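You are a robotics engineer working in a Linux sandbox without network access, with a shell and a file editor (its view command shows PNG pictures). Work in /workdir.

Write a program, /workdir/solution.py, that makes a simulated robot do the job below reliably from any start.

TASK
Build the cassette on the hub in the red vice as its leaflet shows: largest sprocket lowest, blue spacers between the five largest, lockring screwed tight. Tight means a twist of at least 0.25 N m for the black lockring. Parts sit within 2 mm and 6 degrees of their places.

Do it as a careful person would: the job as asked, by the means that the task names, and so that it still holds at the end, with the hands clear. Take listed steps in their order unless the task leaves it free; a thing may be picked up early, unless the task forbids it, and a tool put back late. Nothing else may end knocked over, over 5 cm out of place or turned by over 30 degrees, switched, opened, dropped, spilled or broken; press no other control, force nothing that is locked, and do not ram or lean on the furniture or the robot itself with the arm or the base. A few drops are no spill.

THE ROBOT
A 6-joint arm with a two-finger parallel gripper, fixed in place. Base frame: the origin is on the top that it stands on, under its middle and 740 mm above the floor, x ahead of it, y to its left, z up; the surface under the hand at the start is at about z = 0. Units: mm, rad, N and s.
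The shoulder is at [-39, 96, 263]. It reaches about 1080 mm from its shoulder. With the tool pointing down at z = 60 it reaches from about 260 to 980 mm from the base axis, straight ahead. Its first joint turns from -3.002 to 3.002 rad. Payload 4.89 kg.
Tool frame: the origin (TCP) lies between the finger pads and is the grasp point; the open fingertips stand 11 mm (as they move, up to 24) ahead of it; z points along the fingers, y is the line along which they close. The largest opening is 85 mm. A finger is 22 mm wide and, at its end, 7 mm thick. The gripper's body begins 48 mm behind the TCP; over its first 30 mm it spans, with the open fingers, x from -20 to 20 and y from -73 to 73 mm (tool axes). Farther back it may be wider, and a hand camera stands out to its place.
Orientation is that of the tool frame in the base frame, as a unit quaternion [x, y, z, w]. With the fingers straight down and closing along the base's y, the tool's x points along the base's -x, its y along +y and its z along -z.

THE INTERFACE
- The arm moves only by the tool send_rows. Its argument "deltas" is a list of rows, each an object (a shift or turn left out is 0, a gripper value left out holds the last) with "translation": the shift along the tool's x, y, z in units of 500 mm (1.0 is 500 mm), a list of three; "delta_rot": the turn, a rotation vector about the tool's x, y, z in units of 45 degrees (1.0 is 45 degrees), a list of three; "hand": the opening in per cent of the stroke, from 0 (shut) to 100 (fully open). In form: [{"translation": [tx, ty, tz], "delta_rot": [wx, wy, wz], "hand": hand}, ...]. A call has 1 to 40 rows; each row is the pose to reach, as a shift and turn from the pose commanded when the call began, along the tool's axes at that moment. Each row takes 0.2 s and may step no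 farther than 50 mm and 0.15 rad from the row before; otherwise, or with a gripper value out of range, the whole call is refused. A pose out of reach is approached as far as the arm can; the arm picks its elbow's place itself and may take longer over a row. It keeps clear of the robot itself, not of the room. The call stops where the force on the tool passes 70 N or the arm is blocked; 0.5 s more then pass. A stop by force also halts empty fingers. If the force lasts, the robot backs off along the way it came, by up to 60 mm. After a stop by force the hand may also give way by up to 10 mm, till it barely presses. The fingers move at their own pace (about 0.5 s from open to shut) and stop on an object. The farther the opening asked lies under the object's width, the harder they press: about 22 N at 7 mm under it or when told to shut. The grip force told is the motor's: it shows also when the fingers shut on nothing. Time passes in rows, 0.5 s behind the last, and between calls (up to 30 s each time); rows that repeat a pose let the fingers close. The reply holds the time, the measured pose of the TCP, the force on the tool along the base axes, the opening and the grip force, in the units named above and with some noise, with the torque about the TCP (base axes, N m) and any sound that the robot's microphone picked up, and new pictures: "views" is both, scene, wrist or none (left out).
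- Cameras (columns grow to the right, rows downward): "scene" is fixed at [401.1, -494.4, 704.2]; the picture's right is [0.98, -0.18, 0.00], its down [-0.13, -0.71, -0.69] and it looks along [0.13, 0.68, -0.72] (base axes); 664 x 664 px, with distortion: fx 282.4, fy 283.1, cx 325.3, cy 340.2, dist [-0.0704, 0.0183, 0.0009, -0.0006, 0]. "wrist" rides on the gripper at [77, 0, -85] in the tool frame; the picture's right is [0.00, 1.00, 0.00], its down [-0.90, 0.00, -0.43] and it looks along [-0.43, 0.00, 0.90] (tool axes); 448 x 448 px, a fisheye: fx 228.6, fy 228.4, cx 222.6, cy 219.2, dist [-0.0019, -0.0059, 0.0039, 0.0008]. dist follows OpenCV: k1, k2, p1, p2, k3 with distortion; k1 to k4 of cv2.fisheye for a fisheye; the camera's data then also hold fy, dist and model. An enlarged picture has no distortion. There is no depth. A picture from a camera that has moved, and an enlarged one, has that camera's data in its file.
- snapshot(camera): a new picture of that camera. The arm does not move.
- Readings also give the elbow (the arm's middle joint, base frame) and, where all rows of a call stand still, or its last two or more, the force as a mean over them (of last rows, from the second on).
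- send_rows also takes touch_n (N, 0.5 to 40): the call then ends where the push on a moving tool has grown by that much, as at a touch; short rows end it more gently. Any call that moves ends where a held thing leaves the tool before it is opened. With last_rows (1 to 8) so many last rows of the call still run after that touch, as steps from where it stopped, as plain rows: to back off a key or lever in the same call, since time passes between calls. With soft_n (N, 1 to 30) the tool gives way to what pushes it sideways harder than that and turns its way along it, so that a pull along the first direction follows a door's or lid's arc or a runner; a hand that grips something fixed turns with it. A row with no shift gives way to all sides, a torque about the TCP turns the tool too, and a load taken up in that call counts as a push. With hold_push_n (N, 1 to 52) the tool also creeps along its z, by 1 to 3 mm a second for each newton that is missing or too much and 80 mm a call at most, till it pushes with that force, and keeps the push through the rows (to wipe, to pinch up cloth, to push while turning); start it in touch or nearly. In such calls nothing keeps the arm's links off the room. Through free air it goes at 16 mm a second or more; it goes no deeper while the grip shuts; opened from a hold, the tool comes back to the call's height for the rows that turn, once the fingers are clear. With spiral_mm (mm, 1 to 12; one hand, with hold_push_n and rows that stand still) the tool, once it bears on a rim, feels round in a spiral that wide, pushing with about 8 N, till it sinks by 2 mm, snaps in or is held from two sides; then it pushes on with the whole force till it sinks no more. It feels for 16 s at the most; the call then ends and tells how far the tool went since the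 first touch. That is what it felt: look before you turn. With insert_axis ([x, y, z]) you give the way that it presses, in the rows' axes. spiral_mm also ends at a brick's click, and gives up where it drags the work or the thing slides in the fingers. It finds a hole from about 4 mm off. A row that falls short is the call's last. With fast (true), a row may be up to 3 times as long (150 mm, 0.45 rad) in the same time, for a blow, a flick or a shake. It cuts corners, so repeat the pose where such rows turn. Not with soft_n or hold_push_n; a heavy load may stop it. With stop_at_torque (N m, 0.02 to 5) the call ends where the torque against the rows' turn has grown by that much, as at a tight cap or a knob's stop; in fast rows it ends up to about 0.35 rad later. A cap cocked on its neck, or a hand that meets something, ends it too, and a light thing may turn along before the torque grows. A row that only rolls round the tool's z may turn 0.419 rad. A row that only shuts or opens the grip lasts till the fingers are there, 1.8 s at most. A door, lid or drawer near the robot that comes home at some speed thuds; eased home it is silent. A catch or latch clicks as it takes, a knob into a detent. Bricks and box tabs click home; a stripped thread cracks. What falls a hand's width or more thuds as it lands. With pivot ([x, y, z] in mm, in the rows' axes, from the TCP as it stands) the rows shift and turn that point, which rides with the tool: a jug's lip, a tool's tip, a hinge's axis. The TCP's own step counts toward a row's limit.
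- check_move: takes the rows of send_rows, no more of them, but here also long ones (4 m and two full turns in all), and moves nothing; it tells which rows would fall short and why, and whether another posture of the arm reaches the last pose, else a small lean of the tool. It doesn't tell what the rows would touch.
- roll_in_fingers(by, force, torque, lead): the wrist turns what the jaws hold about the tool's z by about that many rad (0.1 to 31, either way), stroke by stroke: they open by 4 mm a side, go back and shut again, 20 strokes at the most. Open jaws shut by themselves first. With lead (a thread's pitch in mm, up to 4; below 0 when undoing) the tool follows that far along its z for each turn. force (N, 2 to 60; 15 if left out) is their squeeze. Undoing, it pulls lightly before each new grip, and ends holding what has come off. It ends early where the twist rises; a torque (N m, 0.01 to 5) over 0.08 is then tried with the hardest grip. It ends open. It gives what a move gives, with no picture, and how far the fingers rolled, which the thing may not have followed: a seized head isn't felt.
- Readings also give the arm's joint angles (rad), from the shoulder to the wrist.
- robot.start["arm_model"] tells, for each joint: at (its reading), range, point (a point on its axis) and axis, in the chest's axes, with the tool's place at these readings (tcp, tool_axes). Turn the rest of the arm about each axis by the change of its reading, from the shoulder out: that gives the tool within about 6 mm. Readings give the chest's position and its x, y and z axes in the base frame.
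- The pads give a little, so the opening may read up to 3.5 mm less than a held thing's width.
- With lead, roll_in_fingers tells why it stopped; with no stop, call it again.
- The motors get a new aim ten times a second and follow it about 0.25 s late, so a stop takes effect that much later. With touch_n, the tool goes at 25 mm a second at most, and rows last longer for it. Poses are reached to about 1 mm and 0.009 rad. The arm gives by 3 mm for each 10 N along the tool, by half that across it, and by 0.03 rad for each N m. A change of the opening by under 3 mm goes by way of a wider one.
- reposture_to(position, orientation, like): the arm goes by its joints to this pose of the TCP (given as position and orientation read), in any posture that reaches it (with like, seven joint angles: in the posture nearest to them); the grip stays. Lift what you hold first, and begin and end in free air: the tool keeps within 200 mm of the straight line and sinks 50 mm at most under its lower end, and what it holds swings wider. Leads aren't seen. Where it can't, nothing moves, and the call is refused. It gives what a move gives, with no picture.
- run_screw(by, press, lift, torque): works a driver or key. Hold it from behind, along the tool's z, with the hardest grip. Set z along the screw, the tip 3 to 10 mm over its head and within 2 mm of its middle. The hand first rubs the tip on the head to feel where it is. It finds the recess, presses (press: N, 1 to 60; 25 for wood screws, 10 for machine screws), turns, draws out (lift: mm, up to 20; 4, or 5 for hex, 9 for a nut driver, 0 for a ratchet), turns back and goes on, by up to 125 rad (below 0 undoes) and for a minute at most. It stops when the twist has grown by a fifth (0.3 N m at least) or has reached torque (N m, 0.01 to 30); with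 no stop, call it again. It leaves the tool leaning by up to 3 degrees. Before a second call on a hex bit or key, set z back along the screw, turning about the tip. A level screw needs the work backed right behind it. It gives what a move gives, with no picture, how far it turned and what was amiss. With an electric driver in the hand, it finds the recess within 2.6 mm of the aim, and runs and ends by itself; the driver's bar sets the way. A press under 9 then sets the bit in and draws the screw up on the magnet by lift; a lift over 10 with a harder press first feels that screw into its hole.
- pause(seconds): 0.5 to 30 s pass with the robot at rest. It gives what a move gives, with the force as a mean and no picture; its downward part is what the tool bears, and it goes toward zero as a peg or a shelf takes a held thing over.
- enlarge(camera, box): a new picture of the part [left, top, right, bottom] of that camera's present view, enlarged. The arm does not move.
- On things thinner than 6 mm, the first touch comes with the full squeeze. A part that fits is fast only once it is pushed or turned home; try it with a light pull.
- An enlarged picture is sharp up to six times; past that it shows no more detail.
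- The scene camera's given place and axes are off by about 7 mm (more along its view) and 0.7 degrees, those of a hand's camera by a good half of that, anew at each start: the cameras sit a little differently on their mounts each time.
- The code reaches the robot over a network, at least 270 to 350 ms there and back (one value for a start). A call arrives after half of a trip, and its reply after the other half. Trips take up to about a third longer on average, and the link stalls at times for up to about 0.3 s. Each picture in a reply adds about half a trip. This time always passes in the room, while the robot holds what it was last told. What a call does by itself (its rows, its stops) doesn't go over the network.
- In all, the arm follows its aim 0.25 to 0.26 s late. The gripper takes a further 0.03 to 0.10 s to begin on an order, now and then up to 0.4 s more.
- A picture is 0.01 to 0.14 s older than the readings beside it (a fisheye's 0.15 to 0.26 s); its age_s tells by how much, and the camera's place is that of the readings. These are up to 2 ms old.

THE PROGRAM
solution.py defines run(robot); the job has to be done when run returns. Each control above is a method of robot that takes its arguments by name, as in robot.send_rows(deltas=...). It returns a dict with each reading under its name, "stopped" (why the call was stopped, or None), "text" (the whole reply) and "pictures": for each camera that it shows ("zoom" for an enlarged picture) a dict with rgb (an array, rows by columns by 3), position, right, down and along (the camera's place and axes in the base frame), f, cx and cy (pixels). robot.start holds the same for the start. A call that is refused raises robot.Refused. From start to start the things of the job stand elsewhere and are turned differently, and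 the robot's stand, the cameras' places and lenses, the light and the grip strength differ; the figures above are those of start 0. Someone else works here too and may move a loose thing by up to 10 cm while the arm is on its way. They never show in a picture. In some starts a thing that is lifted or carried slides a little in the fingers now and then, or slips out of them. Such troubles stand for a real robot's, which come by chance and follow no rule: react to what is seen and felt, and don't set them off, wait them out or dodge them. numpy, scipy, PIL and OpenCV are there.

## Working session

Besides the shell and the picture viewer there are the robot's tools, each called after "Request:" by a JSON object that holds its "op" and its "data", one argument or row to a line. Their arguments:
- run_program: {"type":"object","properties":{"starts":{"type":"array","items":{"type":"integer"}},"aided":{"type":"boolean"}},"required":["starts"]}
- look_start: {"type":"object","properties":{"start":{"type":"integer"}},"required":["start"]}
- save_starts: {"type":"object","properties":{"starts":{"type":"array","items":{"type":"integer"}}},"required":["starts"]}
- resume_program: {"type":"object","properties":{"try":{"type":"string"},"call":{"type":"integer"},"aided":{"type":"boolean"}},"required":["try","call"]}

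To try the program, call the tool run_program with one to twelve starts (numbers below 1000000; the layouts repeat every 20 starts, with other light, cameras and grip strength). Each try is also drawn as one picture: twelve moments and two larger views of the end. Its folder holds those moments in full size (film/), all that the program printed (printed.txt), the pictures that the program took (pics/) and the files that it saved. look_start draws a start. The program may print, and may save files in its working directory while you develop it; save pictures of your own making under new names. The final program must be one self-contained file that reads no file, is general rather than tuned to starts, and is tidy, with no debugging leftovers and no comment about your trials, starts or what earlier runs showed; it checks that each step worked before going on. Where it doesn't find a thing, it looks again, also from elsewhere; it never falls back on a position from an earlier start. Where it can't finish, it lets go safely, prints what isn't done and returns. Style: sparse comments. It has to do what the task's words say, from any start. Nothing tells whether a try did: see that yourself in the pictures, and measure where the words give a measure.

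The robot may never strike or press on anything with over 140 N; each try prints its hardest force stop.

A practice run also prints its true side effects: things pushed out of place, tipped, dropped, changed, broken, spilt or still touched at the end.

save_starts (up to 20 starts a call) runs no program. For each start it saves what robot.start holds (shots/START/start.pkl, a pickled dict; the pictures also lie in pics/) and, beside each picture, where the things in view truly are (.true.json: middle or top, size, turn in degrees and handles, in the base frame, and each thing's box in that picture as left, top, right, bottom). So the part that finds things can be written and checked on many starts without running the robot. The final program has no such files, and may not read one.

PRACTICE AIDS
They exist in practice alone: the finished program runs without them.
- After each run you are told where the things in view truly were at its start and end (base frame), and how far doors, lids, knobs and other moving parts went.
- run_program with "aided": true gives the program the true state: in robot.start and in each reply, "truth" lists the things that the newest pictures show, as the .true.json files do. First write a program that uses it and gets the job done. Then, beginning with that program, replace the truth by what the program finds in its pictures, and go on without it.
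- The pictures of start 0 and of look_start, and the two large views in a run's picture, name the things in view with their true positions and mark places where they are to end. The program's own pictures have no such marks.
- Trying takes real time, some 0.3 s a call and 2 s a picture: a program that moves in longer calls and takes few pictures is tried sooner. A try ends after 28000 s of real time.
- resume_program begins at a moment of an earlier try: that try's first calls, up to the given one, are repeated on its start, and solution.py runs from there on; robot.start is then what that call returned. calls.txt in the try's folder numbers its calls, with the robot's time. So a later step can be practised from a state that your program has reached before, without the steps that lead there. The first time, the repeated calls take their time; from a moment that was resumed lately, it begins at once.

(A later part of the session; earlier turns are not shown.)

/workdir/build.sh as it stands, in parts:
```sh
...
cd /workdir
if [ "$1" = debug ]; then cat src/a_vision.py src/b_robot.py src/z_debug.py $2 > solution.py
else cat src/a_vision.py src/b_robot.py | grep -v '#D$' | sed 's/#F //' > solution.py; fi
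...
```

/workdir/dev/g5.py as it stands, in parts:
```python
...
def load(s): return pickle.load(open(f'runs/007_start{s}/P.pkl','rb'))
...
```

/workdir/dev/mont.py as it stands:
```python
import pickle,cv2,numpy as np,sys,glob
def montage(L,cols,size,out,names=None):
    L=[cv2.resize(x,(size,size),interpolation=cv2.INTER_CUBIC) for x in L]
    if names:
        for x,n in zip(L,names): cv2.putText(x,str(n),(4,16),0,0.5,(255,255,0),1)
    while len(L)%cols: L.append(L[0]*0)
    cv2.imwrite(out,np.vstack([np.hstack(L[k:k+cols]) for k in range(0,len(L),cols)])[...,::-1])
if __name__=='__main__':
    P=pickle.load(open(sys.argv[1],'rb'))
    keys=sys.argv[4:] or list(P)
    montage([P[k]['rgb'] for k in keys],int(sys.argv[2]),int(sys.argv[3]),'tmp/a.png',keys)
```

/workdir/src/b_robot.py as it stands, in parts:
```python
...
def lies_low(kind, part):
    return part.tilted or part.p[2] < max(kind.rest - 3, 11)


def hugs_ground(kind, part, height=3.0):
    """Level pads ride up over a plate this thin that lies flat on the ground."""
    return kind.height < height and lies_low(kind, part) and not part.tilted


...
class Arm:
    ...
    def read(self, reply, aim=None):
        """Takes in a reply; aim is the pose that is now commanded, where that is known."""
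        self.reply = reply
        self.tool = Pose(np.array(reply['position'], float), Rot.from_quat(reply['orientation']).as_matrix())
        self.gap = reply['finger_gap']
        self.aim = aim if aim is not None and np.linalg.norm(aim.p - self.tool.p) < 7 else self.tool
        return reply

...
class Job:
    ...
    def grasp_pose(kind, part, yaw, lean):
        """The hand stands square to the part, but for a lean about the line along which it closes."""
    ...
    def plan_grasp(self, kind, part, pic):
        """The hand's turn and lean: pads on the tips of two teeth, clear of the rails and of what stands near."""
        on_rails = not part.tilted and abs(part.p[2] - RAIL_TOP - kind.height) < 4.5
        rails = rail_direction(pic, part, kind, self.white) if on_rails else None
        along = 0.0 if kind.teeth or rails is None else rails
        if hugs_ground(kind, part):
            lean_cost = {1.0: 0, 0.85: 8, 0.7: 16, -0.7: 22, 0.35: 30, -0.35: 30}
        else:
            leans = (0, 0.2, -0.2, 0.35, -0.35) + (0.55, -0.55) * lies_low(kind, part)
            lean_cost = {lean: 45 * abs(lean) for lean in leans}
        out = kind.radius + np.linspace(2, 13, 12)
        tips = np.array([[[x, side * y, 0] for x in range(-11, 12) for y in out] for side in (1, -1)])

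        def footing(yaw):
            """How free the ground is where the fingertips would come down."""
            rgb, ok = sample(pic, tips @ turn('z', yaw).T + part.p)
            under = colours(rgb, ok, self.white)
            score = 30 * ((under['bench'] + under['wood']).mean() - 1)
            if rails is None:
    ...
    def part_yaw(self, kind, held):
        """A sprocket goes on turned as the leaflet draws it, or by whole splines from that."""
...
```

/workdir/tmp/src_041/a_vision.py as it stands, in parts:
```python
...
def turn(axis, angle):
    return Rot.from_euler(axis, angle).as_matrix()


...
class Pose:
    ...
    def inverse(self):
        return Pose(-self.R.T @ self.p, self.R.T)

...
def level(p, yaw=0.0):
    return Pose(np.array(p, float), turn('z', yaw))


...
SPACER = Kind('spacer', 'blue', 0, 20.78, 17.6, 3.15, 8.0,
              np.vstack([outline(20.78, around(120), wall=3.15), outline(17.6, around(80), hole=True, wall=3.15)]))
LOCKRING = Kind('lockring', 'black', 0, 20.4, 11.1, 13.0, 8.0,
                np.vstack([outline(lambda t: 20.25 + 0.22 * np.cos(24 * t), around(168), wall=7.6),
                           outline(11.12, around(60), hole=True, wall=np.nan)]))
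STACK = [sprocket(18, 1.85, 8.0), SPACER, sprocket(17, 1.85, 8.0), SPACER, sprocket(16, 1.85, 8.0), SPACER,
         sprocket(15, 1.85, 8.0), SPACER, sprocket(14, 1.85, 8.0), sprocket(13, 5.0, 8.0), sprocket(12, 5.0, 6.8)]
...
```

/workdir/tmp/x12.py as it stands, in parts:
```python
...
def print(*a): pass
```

```bash
cd /workdir && python3 - <<'E'
s=open('src/b_robot.py').read()
old="""        if hugs_ground(kind, part):
            lean_cost = {1.0: 0, 0.85: 8, 0.7: 16, -0.7: 22, 0.35: 30, -0.35: 30}
        else:
            leans = (0, 0.2, -0.2, 0.35, -0.35) + (0.55, -0.55) * lies_low(kind, part)
            lean_cost = {lean: 45 * abs(lean) for lean in leans}
"""
new="""        lean_cost = {lean: 45 * abs(lean) for lean in (0, 0.2, -0.2, 0.35, -0.35)}
        if hugs_ground(kind, part):
            lean_cost = {1.0: 0, 0.85: 8, 0.7: 16, -0.7: 22, 0.35: 30, -0.35: 30}
        elif lies_low(kind, part):
            lean_cost.update({0.55: 25, -0.55: 25})
"""
assert old in s
open('src/b_robot.py','w').write(s.replace(old,new))
E
./build.sh debug tmp/x12.py; diff tmp/src_041/b_robot.py src/b_robot.py; cat src/z_debug.py; ls dev; sed -n 1,140p src/a_vision.py
```

```text
41,43c41,43
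< def hugs_ground(kind, part):
<     """Level pads ride up over so thin a plate; it has to be taken by their corners."""
<     return kind.height < 3 and lies_low(kind, part) and not part.tilted
---
> def hugs_ground(kind, part, height=3.0):
>     """Level pads ride up over a plate this thin that lies flat on the ground."""
>     return kind.height < height and lies_low(kind, part) and not part.tilted
46c46,51
< def grip_turns(kind, part):
---
> def by_corner(kind, part, lean):
>     """Whether only the lower corners of the leaning pads get down beside a part."""
>     return lean != 0 and hugs_ground(kind, part, 9.0)
> 
> 
> def grip_turns(kind, part, lean):
51c56
<     aside = math.pi / kind.teeth / (1 + kind.teeth % 2) if hugs_ground(kind, part) else 0.0
---
>     aside = math.pi / kind.teeth / (1 + kind.teeth % 2) if by_corner(kind, part, lean) else 0.0
122a128,135
>     def wrist(self, pose):
>         """Where the three joints of the wrist are with the tool at this pose, from the hand to the forearm."""
>         last = pose.p - 242 * pose.R[:, 2]
>         left = heading(azimuth(last - self.foot) + math.acos(min(134 / apart(last, self.foot), 1)))
>         link = np.cross(pose.R[:, 2], left)
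>         middle = last - 100 * link / np.linalg.norm(link)
>         return np.array([last, middle, middle - 127 * left])
> 
124c137
<         return (apart(pose.p, self.foot) > NEAREST - 10
---
>         return (apart(pose.p, self.foot) > NEAREST - 10 and apart(self.wrist(pose)[2], self.foot) > 135
361c374
<         """How far the hand, coming down to this pose, stays from the hub, the vice and the leaflets."""
---
>         """How far hand and wrist, coming down to this pose, stay from the hub and what else is on the bench."""
364c377,379
<         hull = hand_hull(gap) @ tool.R.T + tool.p
---
>         hand = hand_hull(gap)
>         hull = np.vstack([hand @ tool.R.T + tool.p, self.arm.wrist(tool)])
>         girth, z = np.r_[np.zeros(len(hand)), [62] * 3], hull[:, 2]
368,370c383,387
<         least = min(np.maximum(off, hull[:, 2] - height).min() for off, height in offs)
<         room = ndi.map_coordinates(self.room, ((hull - self.bench[0, 0])[:, 1::-1] / 4).T, order=1, mode='nearest')
<         return float(min(least, (room + 0.35 * hull[:, 2].clip(0) - 4).min()))
---
>         cells = ((hull - self.bench[0, 0])[:, 1::-1] / 4).T
>         room, bare = (ndi.map_coordinates(m, cells, order=1, mode='nearest') for m in (self.room, self.bare))
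>         clutter = np.r_[np.where(hand[:, 2] < 0, 20 * (bare[:len(hand)] == 0), -99), [45] * 3]
>         gaps = [np.maximum(off, z - height) for off, height in offs] + [room + 0.35 * z.clip(0) - 4, z - clutter]
>         return float((np.array(gaps) - girth).min())
381c398
<         if hugs_ground(kind, part) or lean == STEEP:
---
>         if by_corner(kind, part, lean):
396,397c413,418
<         yaws = grip_turns(kind, part) + (0.0 if kind.teeth or rails is None else rails)
<         leans = (0.3, -0.3) if hugs_ground(kind, part) else (0, 0.2, -0.2, 0.35, -0.35) + (0.55, -0.55) * part.tilted
---
>         along = 0.0 if kind.teeth or rails is None else rails
>         lean_cost = {lean: 45 * abs(lean) for lean in (0, 0.2, -0.2, 0.35, -0.35)}
>         if hugs_ground(kind, part):
>             lean_cost = {1.0: 0, 0.85: 8, 0.7: 16, -0.7: 22, 0.35: 30, -0.35: 30}
>         elif lies_low(kind, part):
>             lean_cost.update({0.55: 25, -0.55: 25})
417c438
<             score = min(clearance, 20) + 3 * min(clearance - 6, 0) - 45 * abs(lean) - 3 * twist - 100 * (twist > 2.6)
---
>             score = min(clearance, 20) + 3 * min(clearance - 6, 0) - lean_cost[lean] - 3 * twist - 100 * (twist > 2.6)
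421,422c442,443
<         plans = sorted(((yaw, lean) for yaw in yaws for lean in leans), key=merit, reverse=True)
<         for plan in plans[:12]:
---
>         plans = [(along + yaw, lean) for lean in lean_cost for yaw in grip_turns(kind, part, lean)]
>         for plan in sorted(plans, key=merit, reverse=True)[:30]:
478c499
<         if lies_low(kind, seen) and not hugs_ground(kind, seen):
---
>         if lies_low(kind, seen) and not by_corner(kind, seen, plan[1]):
532c553
<         yaw = min(grip_turns(shape, part), key=lambda t: abs(wrap(t - aside)))
---
>         yaw = min(grip_turns(shape, part, STEEP), key=lambda t: abs(wrap(t - aside)))
558a580,582
>         def feasible(yaw):
>             tool = self.onto_hub(kind, held, yaw, self.hub.p[2])
>             return abs(wrist_turn(tool)) < 2.5 and (tool.tilt < 0.4 or self.arm.reaches(tool))
561c585
<             return next(y for y in yaws if abs(wrist_turn(self.onto_hub(kind, held, y, 0))) < 2.5)
---
>             return next(filter(feasible, yaws), self.hub.yaw)


import pickle as _pickle
np.set_printoptions(suppress=True, precision=2, linewidth=200)
_LOG, _PICS, _STATES = [], [], {}
RESUME = None
def deg(x): return np.round(np.degrees(x), 1)
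def dbg(*a): _LOG.append(' '.join(str(round(float(x), 2)) if isinstance(x, (float, np.floating)) else str(x) for x in a))
def keep(pic, tool):
    _PICS.append({**{k: v for k, v in pic.items() if k != 'rgb'}, 'png': cv2.imencode('.jpg', pic['rgb'], [1, 97])[1].tobytes(), 'tool': (tool.p, tool.R), 'call': _N[0]})
    _LOG.append(f'      [pic {len(_PICS) - 1}]')
_N = [0]
class _Counted:
    def __init__(self, robot): self._r = robot; self.start = robot.start; self.Refused = robot.Refused
    def __getattr__(self, name):
        f = getattr(self._r, name)
        def g(**k):
            _N[0] += 1
            return f(**k)
        return g
def _plain(v):
    if isinstance(v, Pose): return ('Pose', v.p, v.R)
    if isinstance(v, Kind): return ('Kind', v.name)
    if isinstance(v, list): return [_plain(x) for x in v]
    if isinstance(v, tuple): return ('T', [_plain(x) for x in v])
    return v
def _rich(v):
    if isinstance(v, tuple) and isinstance(v[0], str) and v[0] == 'Pose': return Pose(v[1], v[2])
    if isinstance(v, tuple) and isinstance(v[0], str) and v[0] == 'Kind': return next(k for k in KINDS if k.name == v[1])
    if isinstance(v, tuple) and isinstance(v[0], str) and v[0] == 'T': return tuple(_rich(x) for x in v[1])
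    if isinstance(v, list): return [_rich(x) for x in v]
    return v
def mark(job, label):
    dbg('==', label, 'call', _N[0], 't', job.arm.reply['time'])
    _STATES[_N[0]] = _pickle.dumps(({k: _plain(v) for k, v in vars(job).items() if k not in ('arm', 'bench', 'room', 'bare')},
        {k: _plain(v) if k != 'reply' else {a: b for a, b in v.items() if a != 'pictures'} for k, v in vars(job.arm).items() if k != 'robot'}))
def restore(job):
    j, a = _pickle.loads(_pickle.load(open(f'/workdir/runs/{RESUME[0]}/states.pkl', 'rb'))[RESUME[1]])
    for k, v in j.items(): setattr(job, k, _rich(v))
    for k, v in a.items(): setattr(job.arm, k, _rich(v))
    _N[0] = RESUME[1]
_init = Job.__init__
def _init2(self, robot):
    if RESUME:
        robot.start = dict(robot.start, pictures={'wrist': None}, position=[0, 0, 0], orientation=[0, 0, 0, 1], finger_gap=0, arm_model={'point': [[60, 0, 0]]})
    _init(self, robot)
    if RESUME: restore(self)
Job.__init__ = _init2
_run = run
def run(robot):
    _LOG.clear(); _PICS.clear()
    try:
        _run(_Counted(robot))
    finally:
        open('log.txt', 'w').write('\n'.join(_LOG).replace('\n      [pic', ' [pic') + '\n')
        _pickle.dump(_PICS, open('pics.pkl', 'wb'))
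        _pickle.dump(_STATES, open('states.pkl', 'wb'))
base.py
corner.py
ds.py
e1.py
e2.py
e3.py
e4.py
e5.py
e6.py
e7.py
expo.py
fit.py
g1.py
g10.py
g2.py
g3.py
g4.py
g5.py
g6.py
g7.py
g8.py
g9.py
low.sh
mont.py
sab.sh
show.py
sum.sh
t1.py
t10.py
t11.py
t12.py
t2.py
t3.py
t4.py
t5.py
t6.py
t7.py
t8.py
t9.py
tilt.sh
trials.py
trials2.py
zoom.py
"""Builds the seven-speed cassette on the hub in the red vice. Units: mm, rad, N."""
import math
from dataclasses import dataclass, replace

import cv2
import numpy as np
from scipy import ndimage as ndi
from scipy.optimize import least_squares
from scipy.spatial.transform import Rotation as Rot

UP = np.array([0.0, 0.0, 1.0])
DOWN = np.diag([-1.0, 1.0, -1.0])
SPLINE = math.tau / 9

# The hub, with heights from the top of its splines.
HUB_HEIGHT, SEAT, AXLE_TOP = 147.0, -29.4, 13.0
RAIL_TOP = 13.6
VICE = [(0, 41, 34, 12), (0, 24, 26, 42), (40, 33, 12, 34)]  # bolts, jaws and handle: middle's y, half sizes, height
THREAD_PITCH, LOCKRING_HOME = 1.05, 8.8
TOOTH = [1.0, 0.96, 0.6, 0.12, -0.69, -1.42, -2.08, -2.6, -3.12, -3.52, -3.68, -3.83, -3.9]
BENCH_TINT = np.array([-0.115, -0.12])


def wrap(angle, period=math.tau):
    return (angle + period / 2) % period - period / 2


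def turn(axis, angle):
    return Rot.from_euler(axis, angle).as_matrix()


def heading(angle):
    return np.array([math.cos(angle), math.sin(angle), 0.0])


def azimuth(v):
    return math.atan2(v[1], v[0])


def apart(a, b):
    return math.hypot(a[0] - b[0], a[1] - b[1])


@dataclass
class Pose:
    p: np.ndarray
    R: np.ndarray

    def __mul__(self, other):
        return Pose(self.p + self.R @ other.p, self.R @ other.R)

    def inverse(self):
        return Pose(-self.R.T @ self.p, self.R.T)

    def shifted(self, by):
        return Pose(self.p + by, self.R)

    def nudged(self, x):
        return Pose(self.p + x[:3], Rot.from_rotvec(x[3:6]).as_matrix() @ self.R)

    @property
    def yaw(self):
        return azimuth(self.R[:, 1]) - math.pi / 2

    @property
    def tilt(self):
        return math.acos(min(1.0, abs(self.R[2, 2])))

    @property
    def tilted(self):
        return self.tilt > 0.07

    @property
    def normal(self):
        return self.R[:, 2] if self.tilted else UP


def level(p, yaw=0.0):
    return Pose(np.array(p, float), turn('z', yaw))


def hand_down(p, yaw):
    return Pose(np.array(p, float), turn('z', yaw) @ DOWN)


# ---------------------------------------------------------------- shapes
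# An outline has a row per point: place, tangent, and the depth of the wall whose foot is seen instead.

def outline(radius, angles, z=0.0, hole=False, wall=0.0):
    def at(t):
        r = radius(t) if callable(radius) else radius
        return np.stack([r * np.cos(t), r * np.sin(t), np.full_like(t, z)], -1)
    tangent = at(angles + 0.004) - at(angles - 0.004)
    tangent /= np.linalg.norm(tangent, axis=1, keepdims=True) * (-1 if hole else 1)
    return np.column_stack([at(angles), tangent, np.full(len(angles), wall)])


def around(n):
    return (np.arange(n) + 0.5) * math.tau / n


def spline_outline(outer, inner, half_deg, hole=False):
    k = np.arange(9)[:, None] * 40.0
    rows = [outline(outer, np.radians(k + np.linspace(2 - half_deg, half_deg - 2, 5)).ravel(), hole=hole),
            outline(inner, np.radians(k + np.linspace(half_deg + 2, 38 - half_deg, 5)).ravel(), hole=hole)]
    for side in (-1, 1):
        radial = np.array([heading(t) for t in np.radians(k + side * half_deg).ravel()])
        for r in (0.35 * outer + 0.65 * inner, 0.65 * outer + 0.35 * inner):
            rows.append(np.column_stack([radial * r, radial * (side if hole else -side), np.zeros(9)]))
    return np.vstack(rows)


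@dataclass(frozen=True, eq=False)
class Kind:
    """A kind of part; its origin is the middle of its top face."""
    name: str
    colour: str
    teeth: int
    radius: float
    bore: float
    height: float
    bite: float  # how far the fingertips reach below the top face
    edges: np.ndarray

    @property
    def width(self):
        return 2 * self.radius * (math.cos(math.pi / self.teeth) if self.teeth else 1)

    @property
    def rim(self):
        return self.edges[np.hypot(self.edges[:, 0], self.edges[:, 1]) > self.bore + 1.5]

    @property
    def number(self):
        """How far from its middle a sprocket's number is printed."""
        return 12.5 + 0.55 * self.teeth

    @property
    def rest(self):
        return self.height + (0 if self.colour == 'black' else RAIL_TOP)
```

```bash
cd /workdir && ls shots | head -3 && cat > dev/smoke.py <<'E'
import pickle, time, sys
exec(open('/workdir/src/a_vision.py').read() + open('/workdir/src/b_robot.py').read())
def dbg(*a): print(*a)
def deg(x): return np.round(np.degrees(x), 1)
class R:
    start = pickle.load(open('/workdir/shots/0/start.pkl', 'rb'))
    def check_move(self, deltas): return {'text': 'ok'}
job = Job(R())
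job.hub = level([450, 450, 147], 0.3)
job.bare[:] = 1
pic = R.start['pictures']['wrist']
for kind in (STACK[0], SPACER, STACK[-1], LOCKRING):
    for part in (level([300, 450, kind.rest]), level([300, 450, kind.height]), level([450, 370, kind.height]), Pose(np.array([300, 450, 10.]), turn('x', 0.3))):
        t = time.time()
        plan = job.plan_grasp(kind, part, pic)
        g = job.grasp_pose(kind, part, *plan)
        print('  ', kind.name, round(time.time() - t, 2), job.part_yaw(kind, g.inverse() * part))
E
python3 dev/smoke.py
```

```text
0
1
10
 plan -10.0 0 rails None merit 14.138986260256637 clear 40.37062393170012
   18-tooth sprocket 0.26 0.30000000000000004
 plan 160.0 0.85 rails None merit -7.139136153385087 clear 8.815533300677249
   18-tooth sprocket 0.28 0.30000000000000004
 plan -80.0 0.85 rails None merit -7.605563159845865 clear 8.815533300677249
   18-tooth sprocket 0.28 0.30000000000000004
 plan 110.0 0 rails None merit -31.209011243639363 clear 23.82044261478393
   18-tooth sprocket 0.32 0.30000000000000004
 plan 350.0 0 rails None merit 13.147373 clear 49.091603356006985
   spacer 0.23 0.9599310885968815
 plan 340.0 0 rails None merit 12.465759 clear 35.491603356006976
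   spacer 0.32 1.1344640137963145
 plan 50.0 0 rails None merit -0.5208596 clear 4.7137293720193725
   spacer 0.32 -0.08726646259971627
 plan 120.0 0 rails None merit -23.010054 clear 29.612641215809724
   spacer 0.32 -1.308996938995747
 plan -30.0 0 rails None merit 11.176969468489972 clear 41.63633596350191
   12-tooth sprocket 0.16 0.30000000000000004
 plan -30.0 0 rails None merit 11.263125359908429 clear 37.30523697326903
   12-tooth sprocket 0.22 0.30000000000000004
 plan 105.0 -0.35 rails None merit -1.6585121470516908 clear 19.664931602112766
   12-tooth sprocket 0.22 0.30000000000000004
 plan 110.0 0 rails None merit -21.364734225066904 clear 26.15050189870591
   12-tooth sprocket 0.43 0.30000000000000004
 plan 350.0 0 rails None merit 13.383328 clear 45.44637340750523
   lockring 0.23 0.9599310885968815
 plan 350.0 0 rails None merit 13.383328 clear 45.44637340750523
   lockring 0.27 0.9599310885968815
 plan 90.0 -0.2 rails None merit 2.2683527 clear 15.174546764960262
   lockring 0.24 -0.7853981633974478
 plan 120.0 0 rails None merit -22.810236 clear 23.61597704957802
   lockring 0.34 -1.3089969389957474
```

Request:
{"op": "run_program", "data": {
  "starts": [4032,4019,4014,4001,4005,4008,4003,4016]
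}}

```text
start 4032: the program ran to its end; ended at 2815 s after 1060 calls; force stops 0; side effects: none; picture: runs/046_start4032/film.png
truly, at the start (base frame, mm): eighteen-tooth sprocket middle [282.0, 416.0, 15.0], turned 56.0 degrees; sprocket spacer middle [400.0, 680.0, 15.0], turned 32.0 degrees; seventeen-tooth sprocket middle [195.0, 475.0, 15.0], turned 56.0 degrees; sprocket spacer middle [549.0, 603.0, 15.0], turned 32.0 degrees; sixteen-tooth sprocket middle [109.0, 533.0, 15.0], turned 56.0 degrees; sprocket spacer middle [509.0, 666.0, 15.0], turned 32.0 degrees; fifteen-tooth sprocket middle [338.0, 499.0, 15.0], turned 56.0 degrees; sprocket spacer middle [469.0, 730.0, 15.0], turned 32.0 degrees; fourteen-tooth sprocket middle [251.0, 558.0, 15.0], turned 56.0 degrees; thirteen-tooth sprocket middle [165.0, 616.0, 16.0], turned 56.0 degrees; twelve-tooth sprocket middle [472.0, 566.0, 16.0], turned 32.0 degrees; black lockring middle [352.0, 751.0, 7.0], turned 70.0 degrees
truly, at the end (base frame, mm): eighteen-tooth sprocket middle [277.0, 642.0, 119.0], turned 46.0 degrees; sprocket spacer middle [244.0, 613.0, 9.0], turned 135.0 degrees; seventeen-tooth sprocket middle [346.0, 613.0, 5.0], turned -23.0 degrees; sixteen-tooth sprocket middle [277.0, 642.0, 127.0], turned 46.0 degrees; fifteen-tooth sprocket middle [277.0, 642.0, 132.0], turned 43.0 degrees; fourteen-tooth sprocket middle [299.0, 585.0, 8.0], turned 30.0 degrees; thirteen-tooth sprocket middle [277.0, 642.0, 135.0], turned 45.0 degrees; twelve-tooth sprocket middle [276.0, 642.0, 140.0], turned 45.0 degrees; black lockring middle [277.0, 642.0, 154.0], turned -103.0 degrees; sprocket rest middle [221.0, 505.0, 7.0], turned 57.0 degrees; spacer rest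 middle [473.0, 644.0, 7.0], turned 32.0 degrees; leaflet middle [61.0, 829.0, 133.0], turned 44.0 degrees; valve core box middle [573.0, 819.0, 12.0], turned 40.0 degrees; gear ring middle [15.0, 380.0, 15.0], turned 45.0 degrees; ball ring middle [-49.0, 444.0, 8.0], turned 45.0 degrees; planet cage middle [79.0, 316.0, 14.0], turned 45.0 degrees

start 4019: the program ran to its end; ended at 2163 s after 817 calls; force stops 0; side effects: none; picture: runs/046_start4019/film.png
truly, at the start (base frame, mm): eighteen-tooth sprocket middle [178.0, 416.0, 15.0], turned 31.0 degrees; sprocket spacer middle [383.0, 666.0, 15.0], turned 65.0 degrees; seventeen-tooth sprocket middle [124.0, 506.0, 15.0], turned 31.0 degrees; sprocket spacer middle [550.0, 681.0, 15.0], turned 65.0 degrees; sixteen-tooth sprocket middle [70.0, 594.0, 15.0], turned 31.0 degrees; sprocket spacer middle [482.0, 713.0, 15.0], turned 65.0 degrees; fifteen-tooth sprocket middle [264.0, 468.0, 15.0], turned 31.0 degrees; sprocket spacer middle [415.0, 745.0, 15.0], turned 65.0 degrees; fourteen-tooth sprocket middle [209.0, 558.0, 15.0], turned 31.0 degrees; thirteen-tooth sprocket middle [156.0, 646.0, 16.0], turned 31.0 degrees; twelve-tooth sprocket middle [505.0, 608.0, 16.0], turned 65.0 degrees; black lockring middle [310.0, 871.0, 7.0], turned 57.0 degrees
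truly, at the end (base frame, mm): eighteen-tooth sprocket middle [277.0, 642.0, 119.0], turned 45.0 degrees; seventeen-tooth sprocket middle [277.0, 642.0, 124.0], turned 46.0 degrees; sixteen-tooth sprocket middle [356.0, 548.0, 1.0], turned 84.0 degrees; fifteen-tooth sprocket middle [277.0, 642.0, 132.0], turned 47.0 degrees; fourteen-tooth sprocket middle [294.0, 607.0, 23.0], turned 31.0 degrees; twelve-tooth sprocket middle [277.0, 642.0, 143.0], turned 45.0 degrees; ball ring middle [-48.0, 444.0, 8.0], turned 45.0 degrees; gear ring middle [15.0, 380.0, 15.0], turned 45.0 degrees; large ball cage middle [-140.0, 402.0, 3.0], turned 45.0 degrees; sliding clutch middle [-87.0, 349.0, 4.0], turned 45.0 degrees; splined driver middle [-33.0, 294.0, 15.0], turned 45.0 degrees; planet cage middle [79.0, 317.0, 14.0], turned 45.0 degrees; cage cover middle [23.0, 239.0, 3.0], turned 45.0 degrees; sprocket rest middle [166.0, 532.0, 7.0], turned 31.0 degrees; leaflet middle [-330.0, 436.0, 133.0], turned 45.0 degrees; bearing cone middle [-271.0, 250.0, 6.0], turned 45.0 degrees

start 4014: the program ran to its end; ended at 3090 s after 1233 calls; force stops 0; side effects: none; picture: runs/046_start4014/film.png
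truly, at the start (base frame, mm): eighteen-tooth sprocket middle [357.0, 153.0, 15.0], turned -6.0 degrees; sprocket spacer middle [707.0, 296.0, 16.0], turned -21.0 degrees; seventeen-tooth sprocket middle [367.0, 258.0, 15.0], turned -6.0 degrees; sprocket spacer middle [736.0, 130.0, 16.0], turned -21.0 degrees; sixteen-tooth sprocket middle [377.0, 360.0, 15.0], turned -6.0 degrees; sprocket spacer middle [762.0, 200.0, 16.0], turned -21.0 degrees; fifteen-tooth sprocket middle [456.0, 143.0, 15.0], turned -6.0 degrees; sprocket spacer middle [789.0, 270.0, 16.0], turned -21.0 degrees; fourteen-tooth sprocket middle [467.0, 248.0, 15.0], turned -6.0 degrees; thirteen-tooth sprocket middle [477.0, 350.0, 16.0], turned -6.0 degrees; twelve-tooth sprocket middle [660.0, 170.0, 16.0], turned -21.0 degrees; black lockring middle [624.0, 393.0, 7.0], turned -112.0 degrees; ball ring middle [230.0, 348.0, 8.0], turned 0.0 degrees; leaflet middle [25.0, 542.0, 133.0], turned 0.0 degrees; gear ring middle [230.0, 258.0, 15.0], turned 0.0 degrees; large ball cage middle [135.0, 383.0, 3.0], turned 0.0 degrees
truly, at the end (base frame, mm): eighteen-tooth sprocket middle [600.0, 258.0, 119.0], turned -1.0 degrees; seventeen-tooth sprocket middle [600.0, 258.0, 124.0], turned 0.0 degrees; sprocket spacer middle [590.0, 198.0, 2.0], turned -21.0 degrees; sixteen-tooth sprocket middle [562.0, 186.0, 3.0], turned 94.0 degrees; fifteen-tooth sprocket middle [600.0, 258.0, 129.0], turned 0.0 degrees; fourteen-tooth sprocket middle [600.0, 257.0, 133.0], turned 0.0 degrees; thirteen-tooth sprocket middle [587.0, 187.0, 8.0], turned 59.0 degrees; twelve-tooth sprocket middle [600.0, 258.0, 137.0], turned 0.0 degrees; black lockring middle [600.0, 258.0, 154.0], turned 163.0 degrees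; spacer rest middle [722.0, 217.0, 7.0], turned -22.0 degrees; sprocket rest middle [417.0, 253.0, 7.0], turned -6.0 degrees; leaflet middle [617.0, 548.0, 133.0], turned 1.0 degrees; valve core box middle [935.0, 173.0, 12.0], turned -5.0 degrees; gear ring middle [230.0, 258.0, 15.0], turned 0.0 degrees; ball ring middle [230.0, 348.0, 8.0], turned 0.0 degrees; planet cage middle [230.0, 168.0, 14.0], turned 0.0 degrees

start 4001: the program ran to its end; ended at 1525 s after 636 calls; force stops 0; side effects: none; picture: runs/046_start4001/film.png
truly, at the start (base frame, mm): eighteen-tooth sprocket middle [204.0, 382.0, 15.0], turned 44.0 degrees; sprocket spacer middle [370.0, 753.0, 15.0], turned 46.0 degrees; seventeen-tooth sprocket middle [131.0, 458.0, 15.0], turned 44.0 degrees; sprocket spacer middle [534.0, 713.0, 15.0], turned 46.0 degrees; sixteen-tooth sprocket middle [60.0, 533.0, 15.0], turned 44.0 degrees; sprocket spacer middle [480.0, 765.0, 15.0], turned 46.0 degrees; fifteen-tooth sprocket middle [276.0, 451.0, 15.0], turned 44.0 degrees; sprocket spacer middle [426.0, 818.0, 15.0], turned 46.0 degrees; fourteen-tooth sprocket middle [204.0, 527.0, 15.0], turned 44.0 degrees; thirteen-tooth sprocket middle [133.0, 601.0, 16.0], turned 44.0 degrees; twelve-tooth sprocket middle [467.0, 659.0, 16.0], turned 46.0 degrees; black lockring middle [273.0, 748.0, 7.0], turned 42.0 degrees
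truly, at the end (base frame, mm): eighteen-tooth sprocket middle [276.0, 642.0, 119.0], turned 45.0 degrees; seventeen-tooth sprocket middle [277.0, 642.0, 124.0], turned 45.0 degrees; sixteen-tooth sprocket middle [277.0, 642.0, 129.0], turned 45.0 degrees; fifteen-tooth sprocket middle [276.0, 642.0, 133.0], turned 44.0 degrees; fourteen-tooth sprocket middle [277.0, 642.0, 138.0], turned 45.0 degrees; thirteen-tooth sprocket middle [277.0, 642.0, 141.0], turned 46.0 degrees; twelve-tooth sprocket middle [276.0, 642.0, 146.0], turned 46.0 degrees; black lockring middle [276.0, 640.0, 155.0], turned -117.0 degrees; sprocket rest middle [166.0, 495.0, 7.0], turned 43.0 degrees; spacer rest middle [450.0, 735.0, 7.0], turned 46.0 degrees; leaflet middle [123.0, 869.0, 133.0], turned 48.0 degrees; valve core box middle [573.0, 819.0, 12.0], turned 40.0 degrees; gear ring middle [15.0, 380.0, 15.0], turned 45.0 degrees; ball ring middle [-49.0, 444.0, 8.0], turned 45.0 degrees; planet cage middle [79.0, 316.0, 14.0], turned 45.0 degrees; puncture kit middle [648.0, 752.0, 11.0], turned 131.0 degrees

start 4005: the program ran to its end; ended at 3163 s after 1115 calls; force stops 0; side effects: cs on the floor; picture: runs/046_start4005/film.png
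truly, at the start (base frame, mm): eighteen-tooth sprocket middle [338.0, 154.0, 15.0], turned -2.0 degrees; sprocket spacer middle [727.0, 274.0, 15.0], turned -35.0 degrees; seventeen-tooth sprocket middle [342.0, 259.0, 15.0], turned -2.0 degrees; sprocket spacer middle [714.0, 106.0, 15.0], turned -35.0 degrees; sixteen-tooth sprocket middle [345.0, 362.0, 15.0], turned -2.0 degrees; sprocket spacer middle [757.0, 167.0, 15.0], turned -35.0 degrees; fifteen-tooth sprocket middle [438.0, 151.0, 15.0], turned -2.0 degrees; sprocket spacer middle [800.0, 229.0, 15.0], turned -35.0 degrees; fourteen-tooth sprocket middle [442.0, 256.0, 15.0], turned -2.0 degrees; thirteen-tooth sprocket middle [445.0, 359.0, 16.0], turned -2.0 degrees; twelve-tooth sprocket middle [650.0, 163.0, 16.0], turned -35.0 degrees; black lockring middle [685.0, 399.0, 7.0], turned 33.0 degrees; leaflet middle [521.0, 547.0, 133.0], turned 0.0 degrees; ball ring middle [180.0, 348.0, 8.0], turned 0.0 degrees; leaflet middle [-25.0, 542.0, 133.0], turned 0.0 degrees; large ball cage middle [85.0, 383.0, 3.0], turned 0.0 degrees
truly, at the end (base frame, mm): eighteen-tooth sprocket middle [550.0, 258.0, 119.0], turned -1.0 degrees; sprocket spacer middle [501.0, 253.0, 10.0], turned 105.0 degrees; seventeen-tooth sprocket middle [550.0, 258.0, 124.0], turned 0.0 degrees; sprocket spacer middle [509.0, 228.0, 7.0], turned 8.0 degrees; fifteen-tooth sprocket middle [550.0, 258.0, 129.0], turned 0.0 degrees; fourteen-tooth sprocket middle [494.0, 255.0, 12.0], turned 26.0 degrees; thirteen-tooth sprocket middle [499.0, 204.0, 7.0], turned -121.0 degrees; twelve-tooth sprocket middle [550.0, 258.0, 132.0], turned 0.0 degrees; black lockring middle [550.0, 258.0, 154.0], turned -67.0 degrees; sprocket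 rest middle [394.0, 252.0, 7.0], turned -2.0 degrees; spacer rest middle [722.0, 192.0, 7.0], turned -35.0 degrees; leaflet middle [521.0, 547.0, 133.0], turned 0.0 degrees; valve core box middle [885.0, 173.0, 12.0], turned -5.0 degrees; gear ring middle [180.0, 258.0, 15.0], turned 0.0 degrees; ball ring middle [180.0, 348.0, 8.0], turned 0.0 degrees; planet cage middle [180.0, 168.0, 14.0], turned 0.0 degrees

start 4008: the program ran to its end; ended at 1716 s after 702 calls; force stops 0; side effects: none; picture: runs/046_start4008/film.png
truly, at the start (base frame, mm): eighteen-tooth sprocket middle [431.0, 27.0, 15.0], turned 27.0 degrees; sprocket spacer middle [746.0, 269.0, 16.0], turned -16.0 degrees; seventeen-tooth sprocket middle [383.0, 120.0, 15.0], turned 27.0 degrees; sprocket spacer middle [789.0, 107.0, 16.0], turned -16.0 degrees; sixteen-tooth sprocket middle [336.0, 212.0, 15.0], turned 27.0 degrees; sprocket spacer middle [809.0, 179.0, 16.0], turned -16.0 degrees; fifteen-tooth sprocket middle [520.0, 72.0, 15.0], turned 27.0 degrees; sprocket spacer middle [829.0, 251.0, 16.0], turned -16.0 degrees; fourteen-tooth sprocket middle [472.0, 166.0, 15.0], turned 27.0 degrees; thirteen-tooth sprocket middle [425.0, 258.0, 16.0], turned 27.0 degrees; twelve-tooth sprocket middle [710.0, 139.0, 16.0], turned -16.0 degrees; black lockring middle [717.0, 359.0, 7.0], turned 15.0 degrees; sprocket rest middle [427.0, 143.0, 7.0], turned 27.0 degrees; planet cage middle [229.0, 168.0, 14.0], turned 0.0 degrees; gear ring middle [229.0, 258.0, 15.0], turned 0.0 degrees; ball ring middle [229.0, 348.0, 8.0], turned 0.0 degrees
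truly, at the end (base frame, mm): eighteen-tooth sprocket middle [599.0, 259.0, 119.0], turned 2.0 degrees; seventeen-tooth sprocket middle [599.0, 258.0, 124.0], turned -1.0 degrees; sixteen-tooth sprocket middle [599.0, 258.0, 129.0], turned 1.0 degrees; fifteen-tooth sprocket middle [599.0, 259.0, 133.0], turned 0.0 degrees; fourteen-tooth sprocket middle [599.0, 258.0, 138.0], turned -2.0 degrees; thirteen-tooth sprocket middle [598.0, 258.0, 141.0], turned 0.0 degrees; twelve-tooth sprocket middle [599.0, 258.0, 146.0], turned 2.0 degrees; black lockring middle [599.0, 258.0, 154.0], turned -80.0 degrees; spacer rest middle [767.0, 189.0, 7.0], turned -15.0 degrees; sprocket rest middle [427.0, 143.0, 7.0], turned 27.0 degrees; leaflet middle [706.0, 546.0, 133.0], turned 2.0 degrees; valve core box middle [934.0, 173.0, 12.0], turned -5.0 degrees; gear ring middle [229.0, 258.0, 15.0], turned 0.0 degrees; ball ring middle [229.0, 348.0, 8.0], turned 0.0 degrees; planet cage middle [229.0, 168.0, 14.0], turned 0.0 degrees; puncture kit middle [939.0, 73.0, 11.0], turned 86.0 degrees

start 4003: the program ran to its end; ended at 3305 s after 1362 calls; force stops 0; side effects: none; picture: runs/046_start4003/film.png
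truly, at the start (base frame, mm): eighteen-tooth sprocket middle [378.0, 108.0, 15.0], turned -1.0 degrees; sprocket spacer middle [740.0, 321.0, 16.0], turned 8.0 degrees; seventeen-tooth sprocket middle [380.0, 212.0, 15.0], turned -1.0 degrees; sprocket spacer middle [846.0, 190.0, 16.0], turned 8.0 degrees; sixteen-tooth sprocket middle [381.0, 315.0, 15.0], turned -1.0 degrees; sprocket spacer middle [835.0, 264.0, 16.0], turned 8.0 degrees; fifteen-tooth sprocket middle [478.0, 106.0, 15.0], turned -1.0 degrees; sprocket spacer middle [824.0, 339.0, 16.0], turned 8.0 degrees; fourteen-tooth sprocket middle [480.0, 211.0, 15.0], turned -1.0 degrees; thirteen-tooth sprocket middle [481.0, 314.0, 16.0], turned -1.0 degrees; twelve-tooth sprocket middle [760.0, 188.0, 16.0], turned 8.0 degrees; black lockring middle [658.0, 393.0, 7.0], turned 27.0 degrees
truly, at the end (base frame, mm): eighteen-tooth sprocket middle [599.0, 308.0, 119.0], turned -2.0 degrees; seventeen-tooth sprocket middle [529.0, 240.0, 5.0], turned 27.0 degrees; sprocket spacer middle [793.0, 212.0, 8.0], turned -21.0 degrees; sixteen-tooth sprocket middle [599.0, 308.0, 127.0], turned -1.0 degrees; sprocket spacer middle [531.0, 197.0, 2.0], turned 2.0 degrees; fifteen-tooth sprocket middle [599.0, 308.0, 129.0], turned -1.0 degrees; fourteen-tooth sprocket middle [599.0, 308.0, 131.0], turned -1.0 degrees; thirteen-tooth sprocket middle [628.0, 111.0, 3.0], turned -160.0 degrees; twelve-tooth sprocket middle [598.0, 308.0, 134.0], turned 0.0 degrees; black lockring middle [599.0, 308.0, 154.0], turned 36.0 degrees; spacer rest middle [793.0, 258.0, 7.0], turned 8.0 degrees; sprocket rest middle [430.0, 212.0, 7.0], turned -1.0 degrees; leaflet middle [470.0, 570.0, 133.0], turned 0.0 degrees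; valve core box middle [934.0, 223.0, 12.0], turned -5.0 degrees; gear ring middle [229.0, 308.0, 15.0], turned 0.0 degrees; puncture kit middle [939.0, 123.0, 11.0], turned 86.0 degrees

start 4016: the program ran to its end; ended at 1590 s after 676 calls; force stops 0; side effects: none; picture: runs/046_start4016/film.png
truly, at the start (base frame, mm): eighteen-tooth sprocket middle [281.0, 399.0, 15.0], turned 64.0 degrees; sprocket spacer middle [351.0, 703.0, 15.0], turned 52.0 degrees; seventeen-tooth sprocket middle [186.0, 445.0, 15.0], turned 64.0 degrees; sprocket spacer middle [517.0, 681.0, 15.0], turned 52.0 degrees; sixteen-tooth sprocket middle [94.0, 490.0, 15.0], turned 64.0 degrees; sprocket spacer middle [458.0, 727.0, 15.0], turned 52.0 degrees; fifteen-tooth sprocket middle [324.0, 489.0, 15.0], turned 64.0 degrees; sprocket spacer middle [399.0, 773.0, 15.0], turned 52.0 degrees; fourteen-tooth sprocket middle [230.0, 535.0, 15.0], turned 64.0 degrees; thirteen-tooth sprocket middle [137.0, 580.0, 16.0], turned 64.0 degrees; twelve-tooth sprocket middle [457.0, 620.0, 16.0], turned 52.0 degrees; black lockring middle [276.0, 778.0, 7.0], turned 63.0 degrees; leaflet middle [-330.0, 436.0, 133.0], turned 45.0 degrees; ball ring middle [-49.0, 444.0, 8.0], turned 45.0 degrees; large ball cage middle [-140.0, 401.0, 3.0], turned 45.0 degrees; sliding clutch middle [-87.0, 348.0, 4.0], turned 45.0 degrees
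truly, at the end (base frame, mm): eighteen-tooth sprocket middle [276.0, 642.0, 119.0], turned 47.0 degrees; seventeen-tooth sprocket middle [277.0, 642.0, 124.0], turned 45.0 degrees; sixteen-tooth sprocket middle [277.0, 642.0, 129.0], turned 47.0 degrees; fifteen-tooth sprocket middle [277.0, 641.0, 133.0], turned 45.0 degrees; fourteen-tooth sprocket middle [276.0, 641.0, 138.0], turned 44.0 degrees; thirteen-tooth sprocket middle [277.0, 642.0, 142.0], turned 46.0 degrees; twelve-tooth sprocket middle [277.0, 642.0, 147.0], turned 45.0 degrees; black lockring middle [277.0, 642.0, 154.0], turned 3.0 degrees; sprocket rest middle [209.0, 490.0, 7.0], turned 64.0 degrees; spacer rest middle [433.0, 693.0, 7.0], turned 52.0 degrees; leaflet middle [105.0, 878.0, 133.0], turned 46.0 degrees; valve core box middle [574.0, 819.0, 12.0], turned 40.0 degrees; gear ring middle [15.0, 380.0, 15.0], turned 45.0 degrees; ball ring middle [-49.0, 444.0, 8.0], turned 45.0 degrees; puncture kit middle [648.0, 751.0, 11.0], turned 131.0 degrees
```

```bash
cd /workdir && for d in runs/046_*; do echo $d; grep RESULT $d/log.txt | sed 's/RESULT //; s/ \[pic.*//' | tr '\n' ';' | cut -c1-700; echo; done; cat dev/sab.sh dev/show.py
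```

```text
runs/046_start4001
18 0 59 OK;sp 1 71 OK;17 4 347 OK;sp 1 68 OK;16 1 88 OK;sp 1 69 OK;15 1 81 OK;sp 1 76 OK;14 1 106 OK;13 1 125 OK;12 1 116 OK;lo 2 280 OK;

runs/046_start4003
18 0 67 OK;sp 1 78 OK;17 10 504 FAILED the 17-tooth sprocket could not be fitted;sp 1 67 OK;16 1 126 OK;sp 10 335 FAILED the spacer could not be fitted;15 8 664 OK;sp 10 334 FAILED the spacer could not be fitted;14 1 79 OK;13 10 667 FAILED the 13-tooth sprocket could not be fitted;12 1 112 OK;lo 2 234 OK;

runs/046_start4005
18 0 70 OK;sp 1 78 OK;17 1 112 OK;sp 1 70 OK;16 1 196 FAILED the 16-tooth sprocket was not found;sp 10 492 FAILED the spacer could not be fitted;15 1 121 OK;sp 10 382 FAILED the spacer could not be fitted;14 10 563 FAILED the 14-tooth sprocket could not be fitted;13 10 705 FAILED the 13-tooth sprocket could not be fitted;12 1 119 OK;lo 2 219 OK;

runs/046_start4008
18 0 61 OK;sp 1 53 OK;17 2 133 OK;sp 1 70 OK;16 3 237 OK;sp 1 87 OK;15 4 379 OK;sp 2 177 OK;14 1 127 OK;13 1 132 OK;12 1 127 OK;lo 1 98 OK;

runs/046_start4014
18 0 64 OK;sp 1 91 OK;17 3 257 OK;sp 1 72 OK;16 10 583 FAILED the 16-tooth sprocket could not be fitted;sp 1 44 OK;15 3 227 OK;sp 3 255 OK;14 7 309 OK;13 2 317 FAILED the 13-tooth sprocket was not found;12 10 684 FAILED the 12-tooth sprocket could not be fitted;lo 1 151 OK;

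runs/046_start4016
18 0 61 OK;sp 1 54 OK;17 5 360 OK;sp 1 73 OK;16 1 120 OK;sp 2 120 OK;15 1 122 OK;sp 1 90 OK;14 1 113 OK;13 1 126 OK;12 1 82 OK;lo 2 235 OK;

runs/046_start4019
18 0 61 OK;sp 1 52 OK;17 1 111 OK;sp 1 52 OK;16 10 570 FAILED the 16-tooth sprocket could not be fitted;sp 1 92 OK;15 1 117 OK;sp 7 419 OK;14 1 200 FAILED the 14-tooth sprocket was not found;13 1 143 OK;12 1 140 OK;lo 1 172 FAILED the lockring was not found;

runs/046_start4032
18 0 62 OK;sp 1 77 OK;17 10 636 FAILED the 17-tooth sprocket could not be fitted;sp 1 92 OK;16 1 84 OK;sp 1 78 OK;15 1 83 OK;sp 10 369 FAILED the spacer could not be fitted;14 10 878 FAILED the 14-tooth sprocket could not be fitted;13 1 138 OK;12 1 120 OK;lo 1 160 OK;

#!/bin/bash
cd /workdir
for d in runs/$1_*; do echo "## $d $(tail -1 $d/printed.txt | cut -c1-60)"; grep -E "SABOTAGE|MISHAP|pressed|inspect" $d/log.txt | awk '/SABOTAGE/{printf " | %s:",$2;next} /MISHAP/{if($0!~/slipped/)printf " <%s>",$3" "$4" "$5;next} /pressed/{printf " P%s",$2;next} /inspect/{gsub(/\[pic.*/,""); if($NF>0.58 && $(NF-1)>4) printf " (%s t%s)",substr($2,1,2),$(NF-1)}'; echo; done
import pickle,sys,cv2,numpy as np
sys.path.insert(0,'/workdir/dev')
from mont import montage
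def load(run):
    P=pickle.load(open(f'/workdir/runs/{run}/pics.pkl','rb'))
    for p in P: p['rgb']=cv2.imdecode(np.frombuffer(p['png'],np.uint8),1)
    return P
if __name__=='__main__':
    P=load(sys.argv[1]); ks=[int(k) for k in sys.argv[4:]]
    montage([P[k]['rgb'] for k in ks],int(sys.argv[2]),int(sys.argv[3]),'/workdir/tmp/a.png',ks)
```

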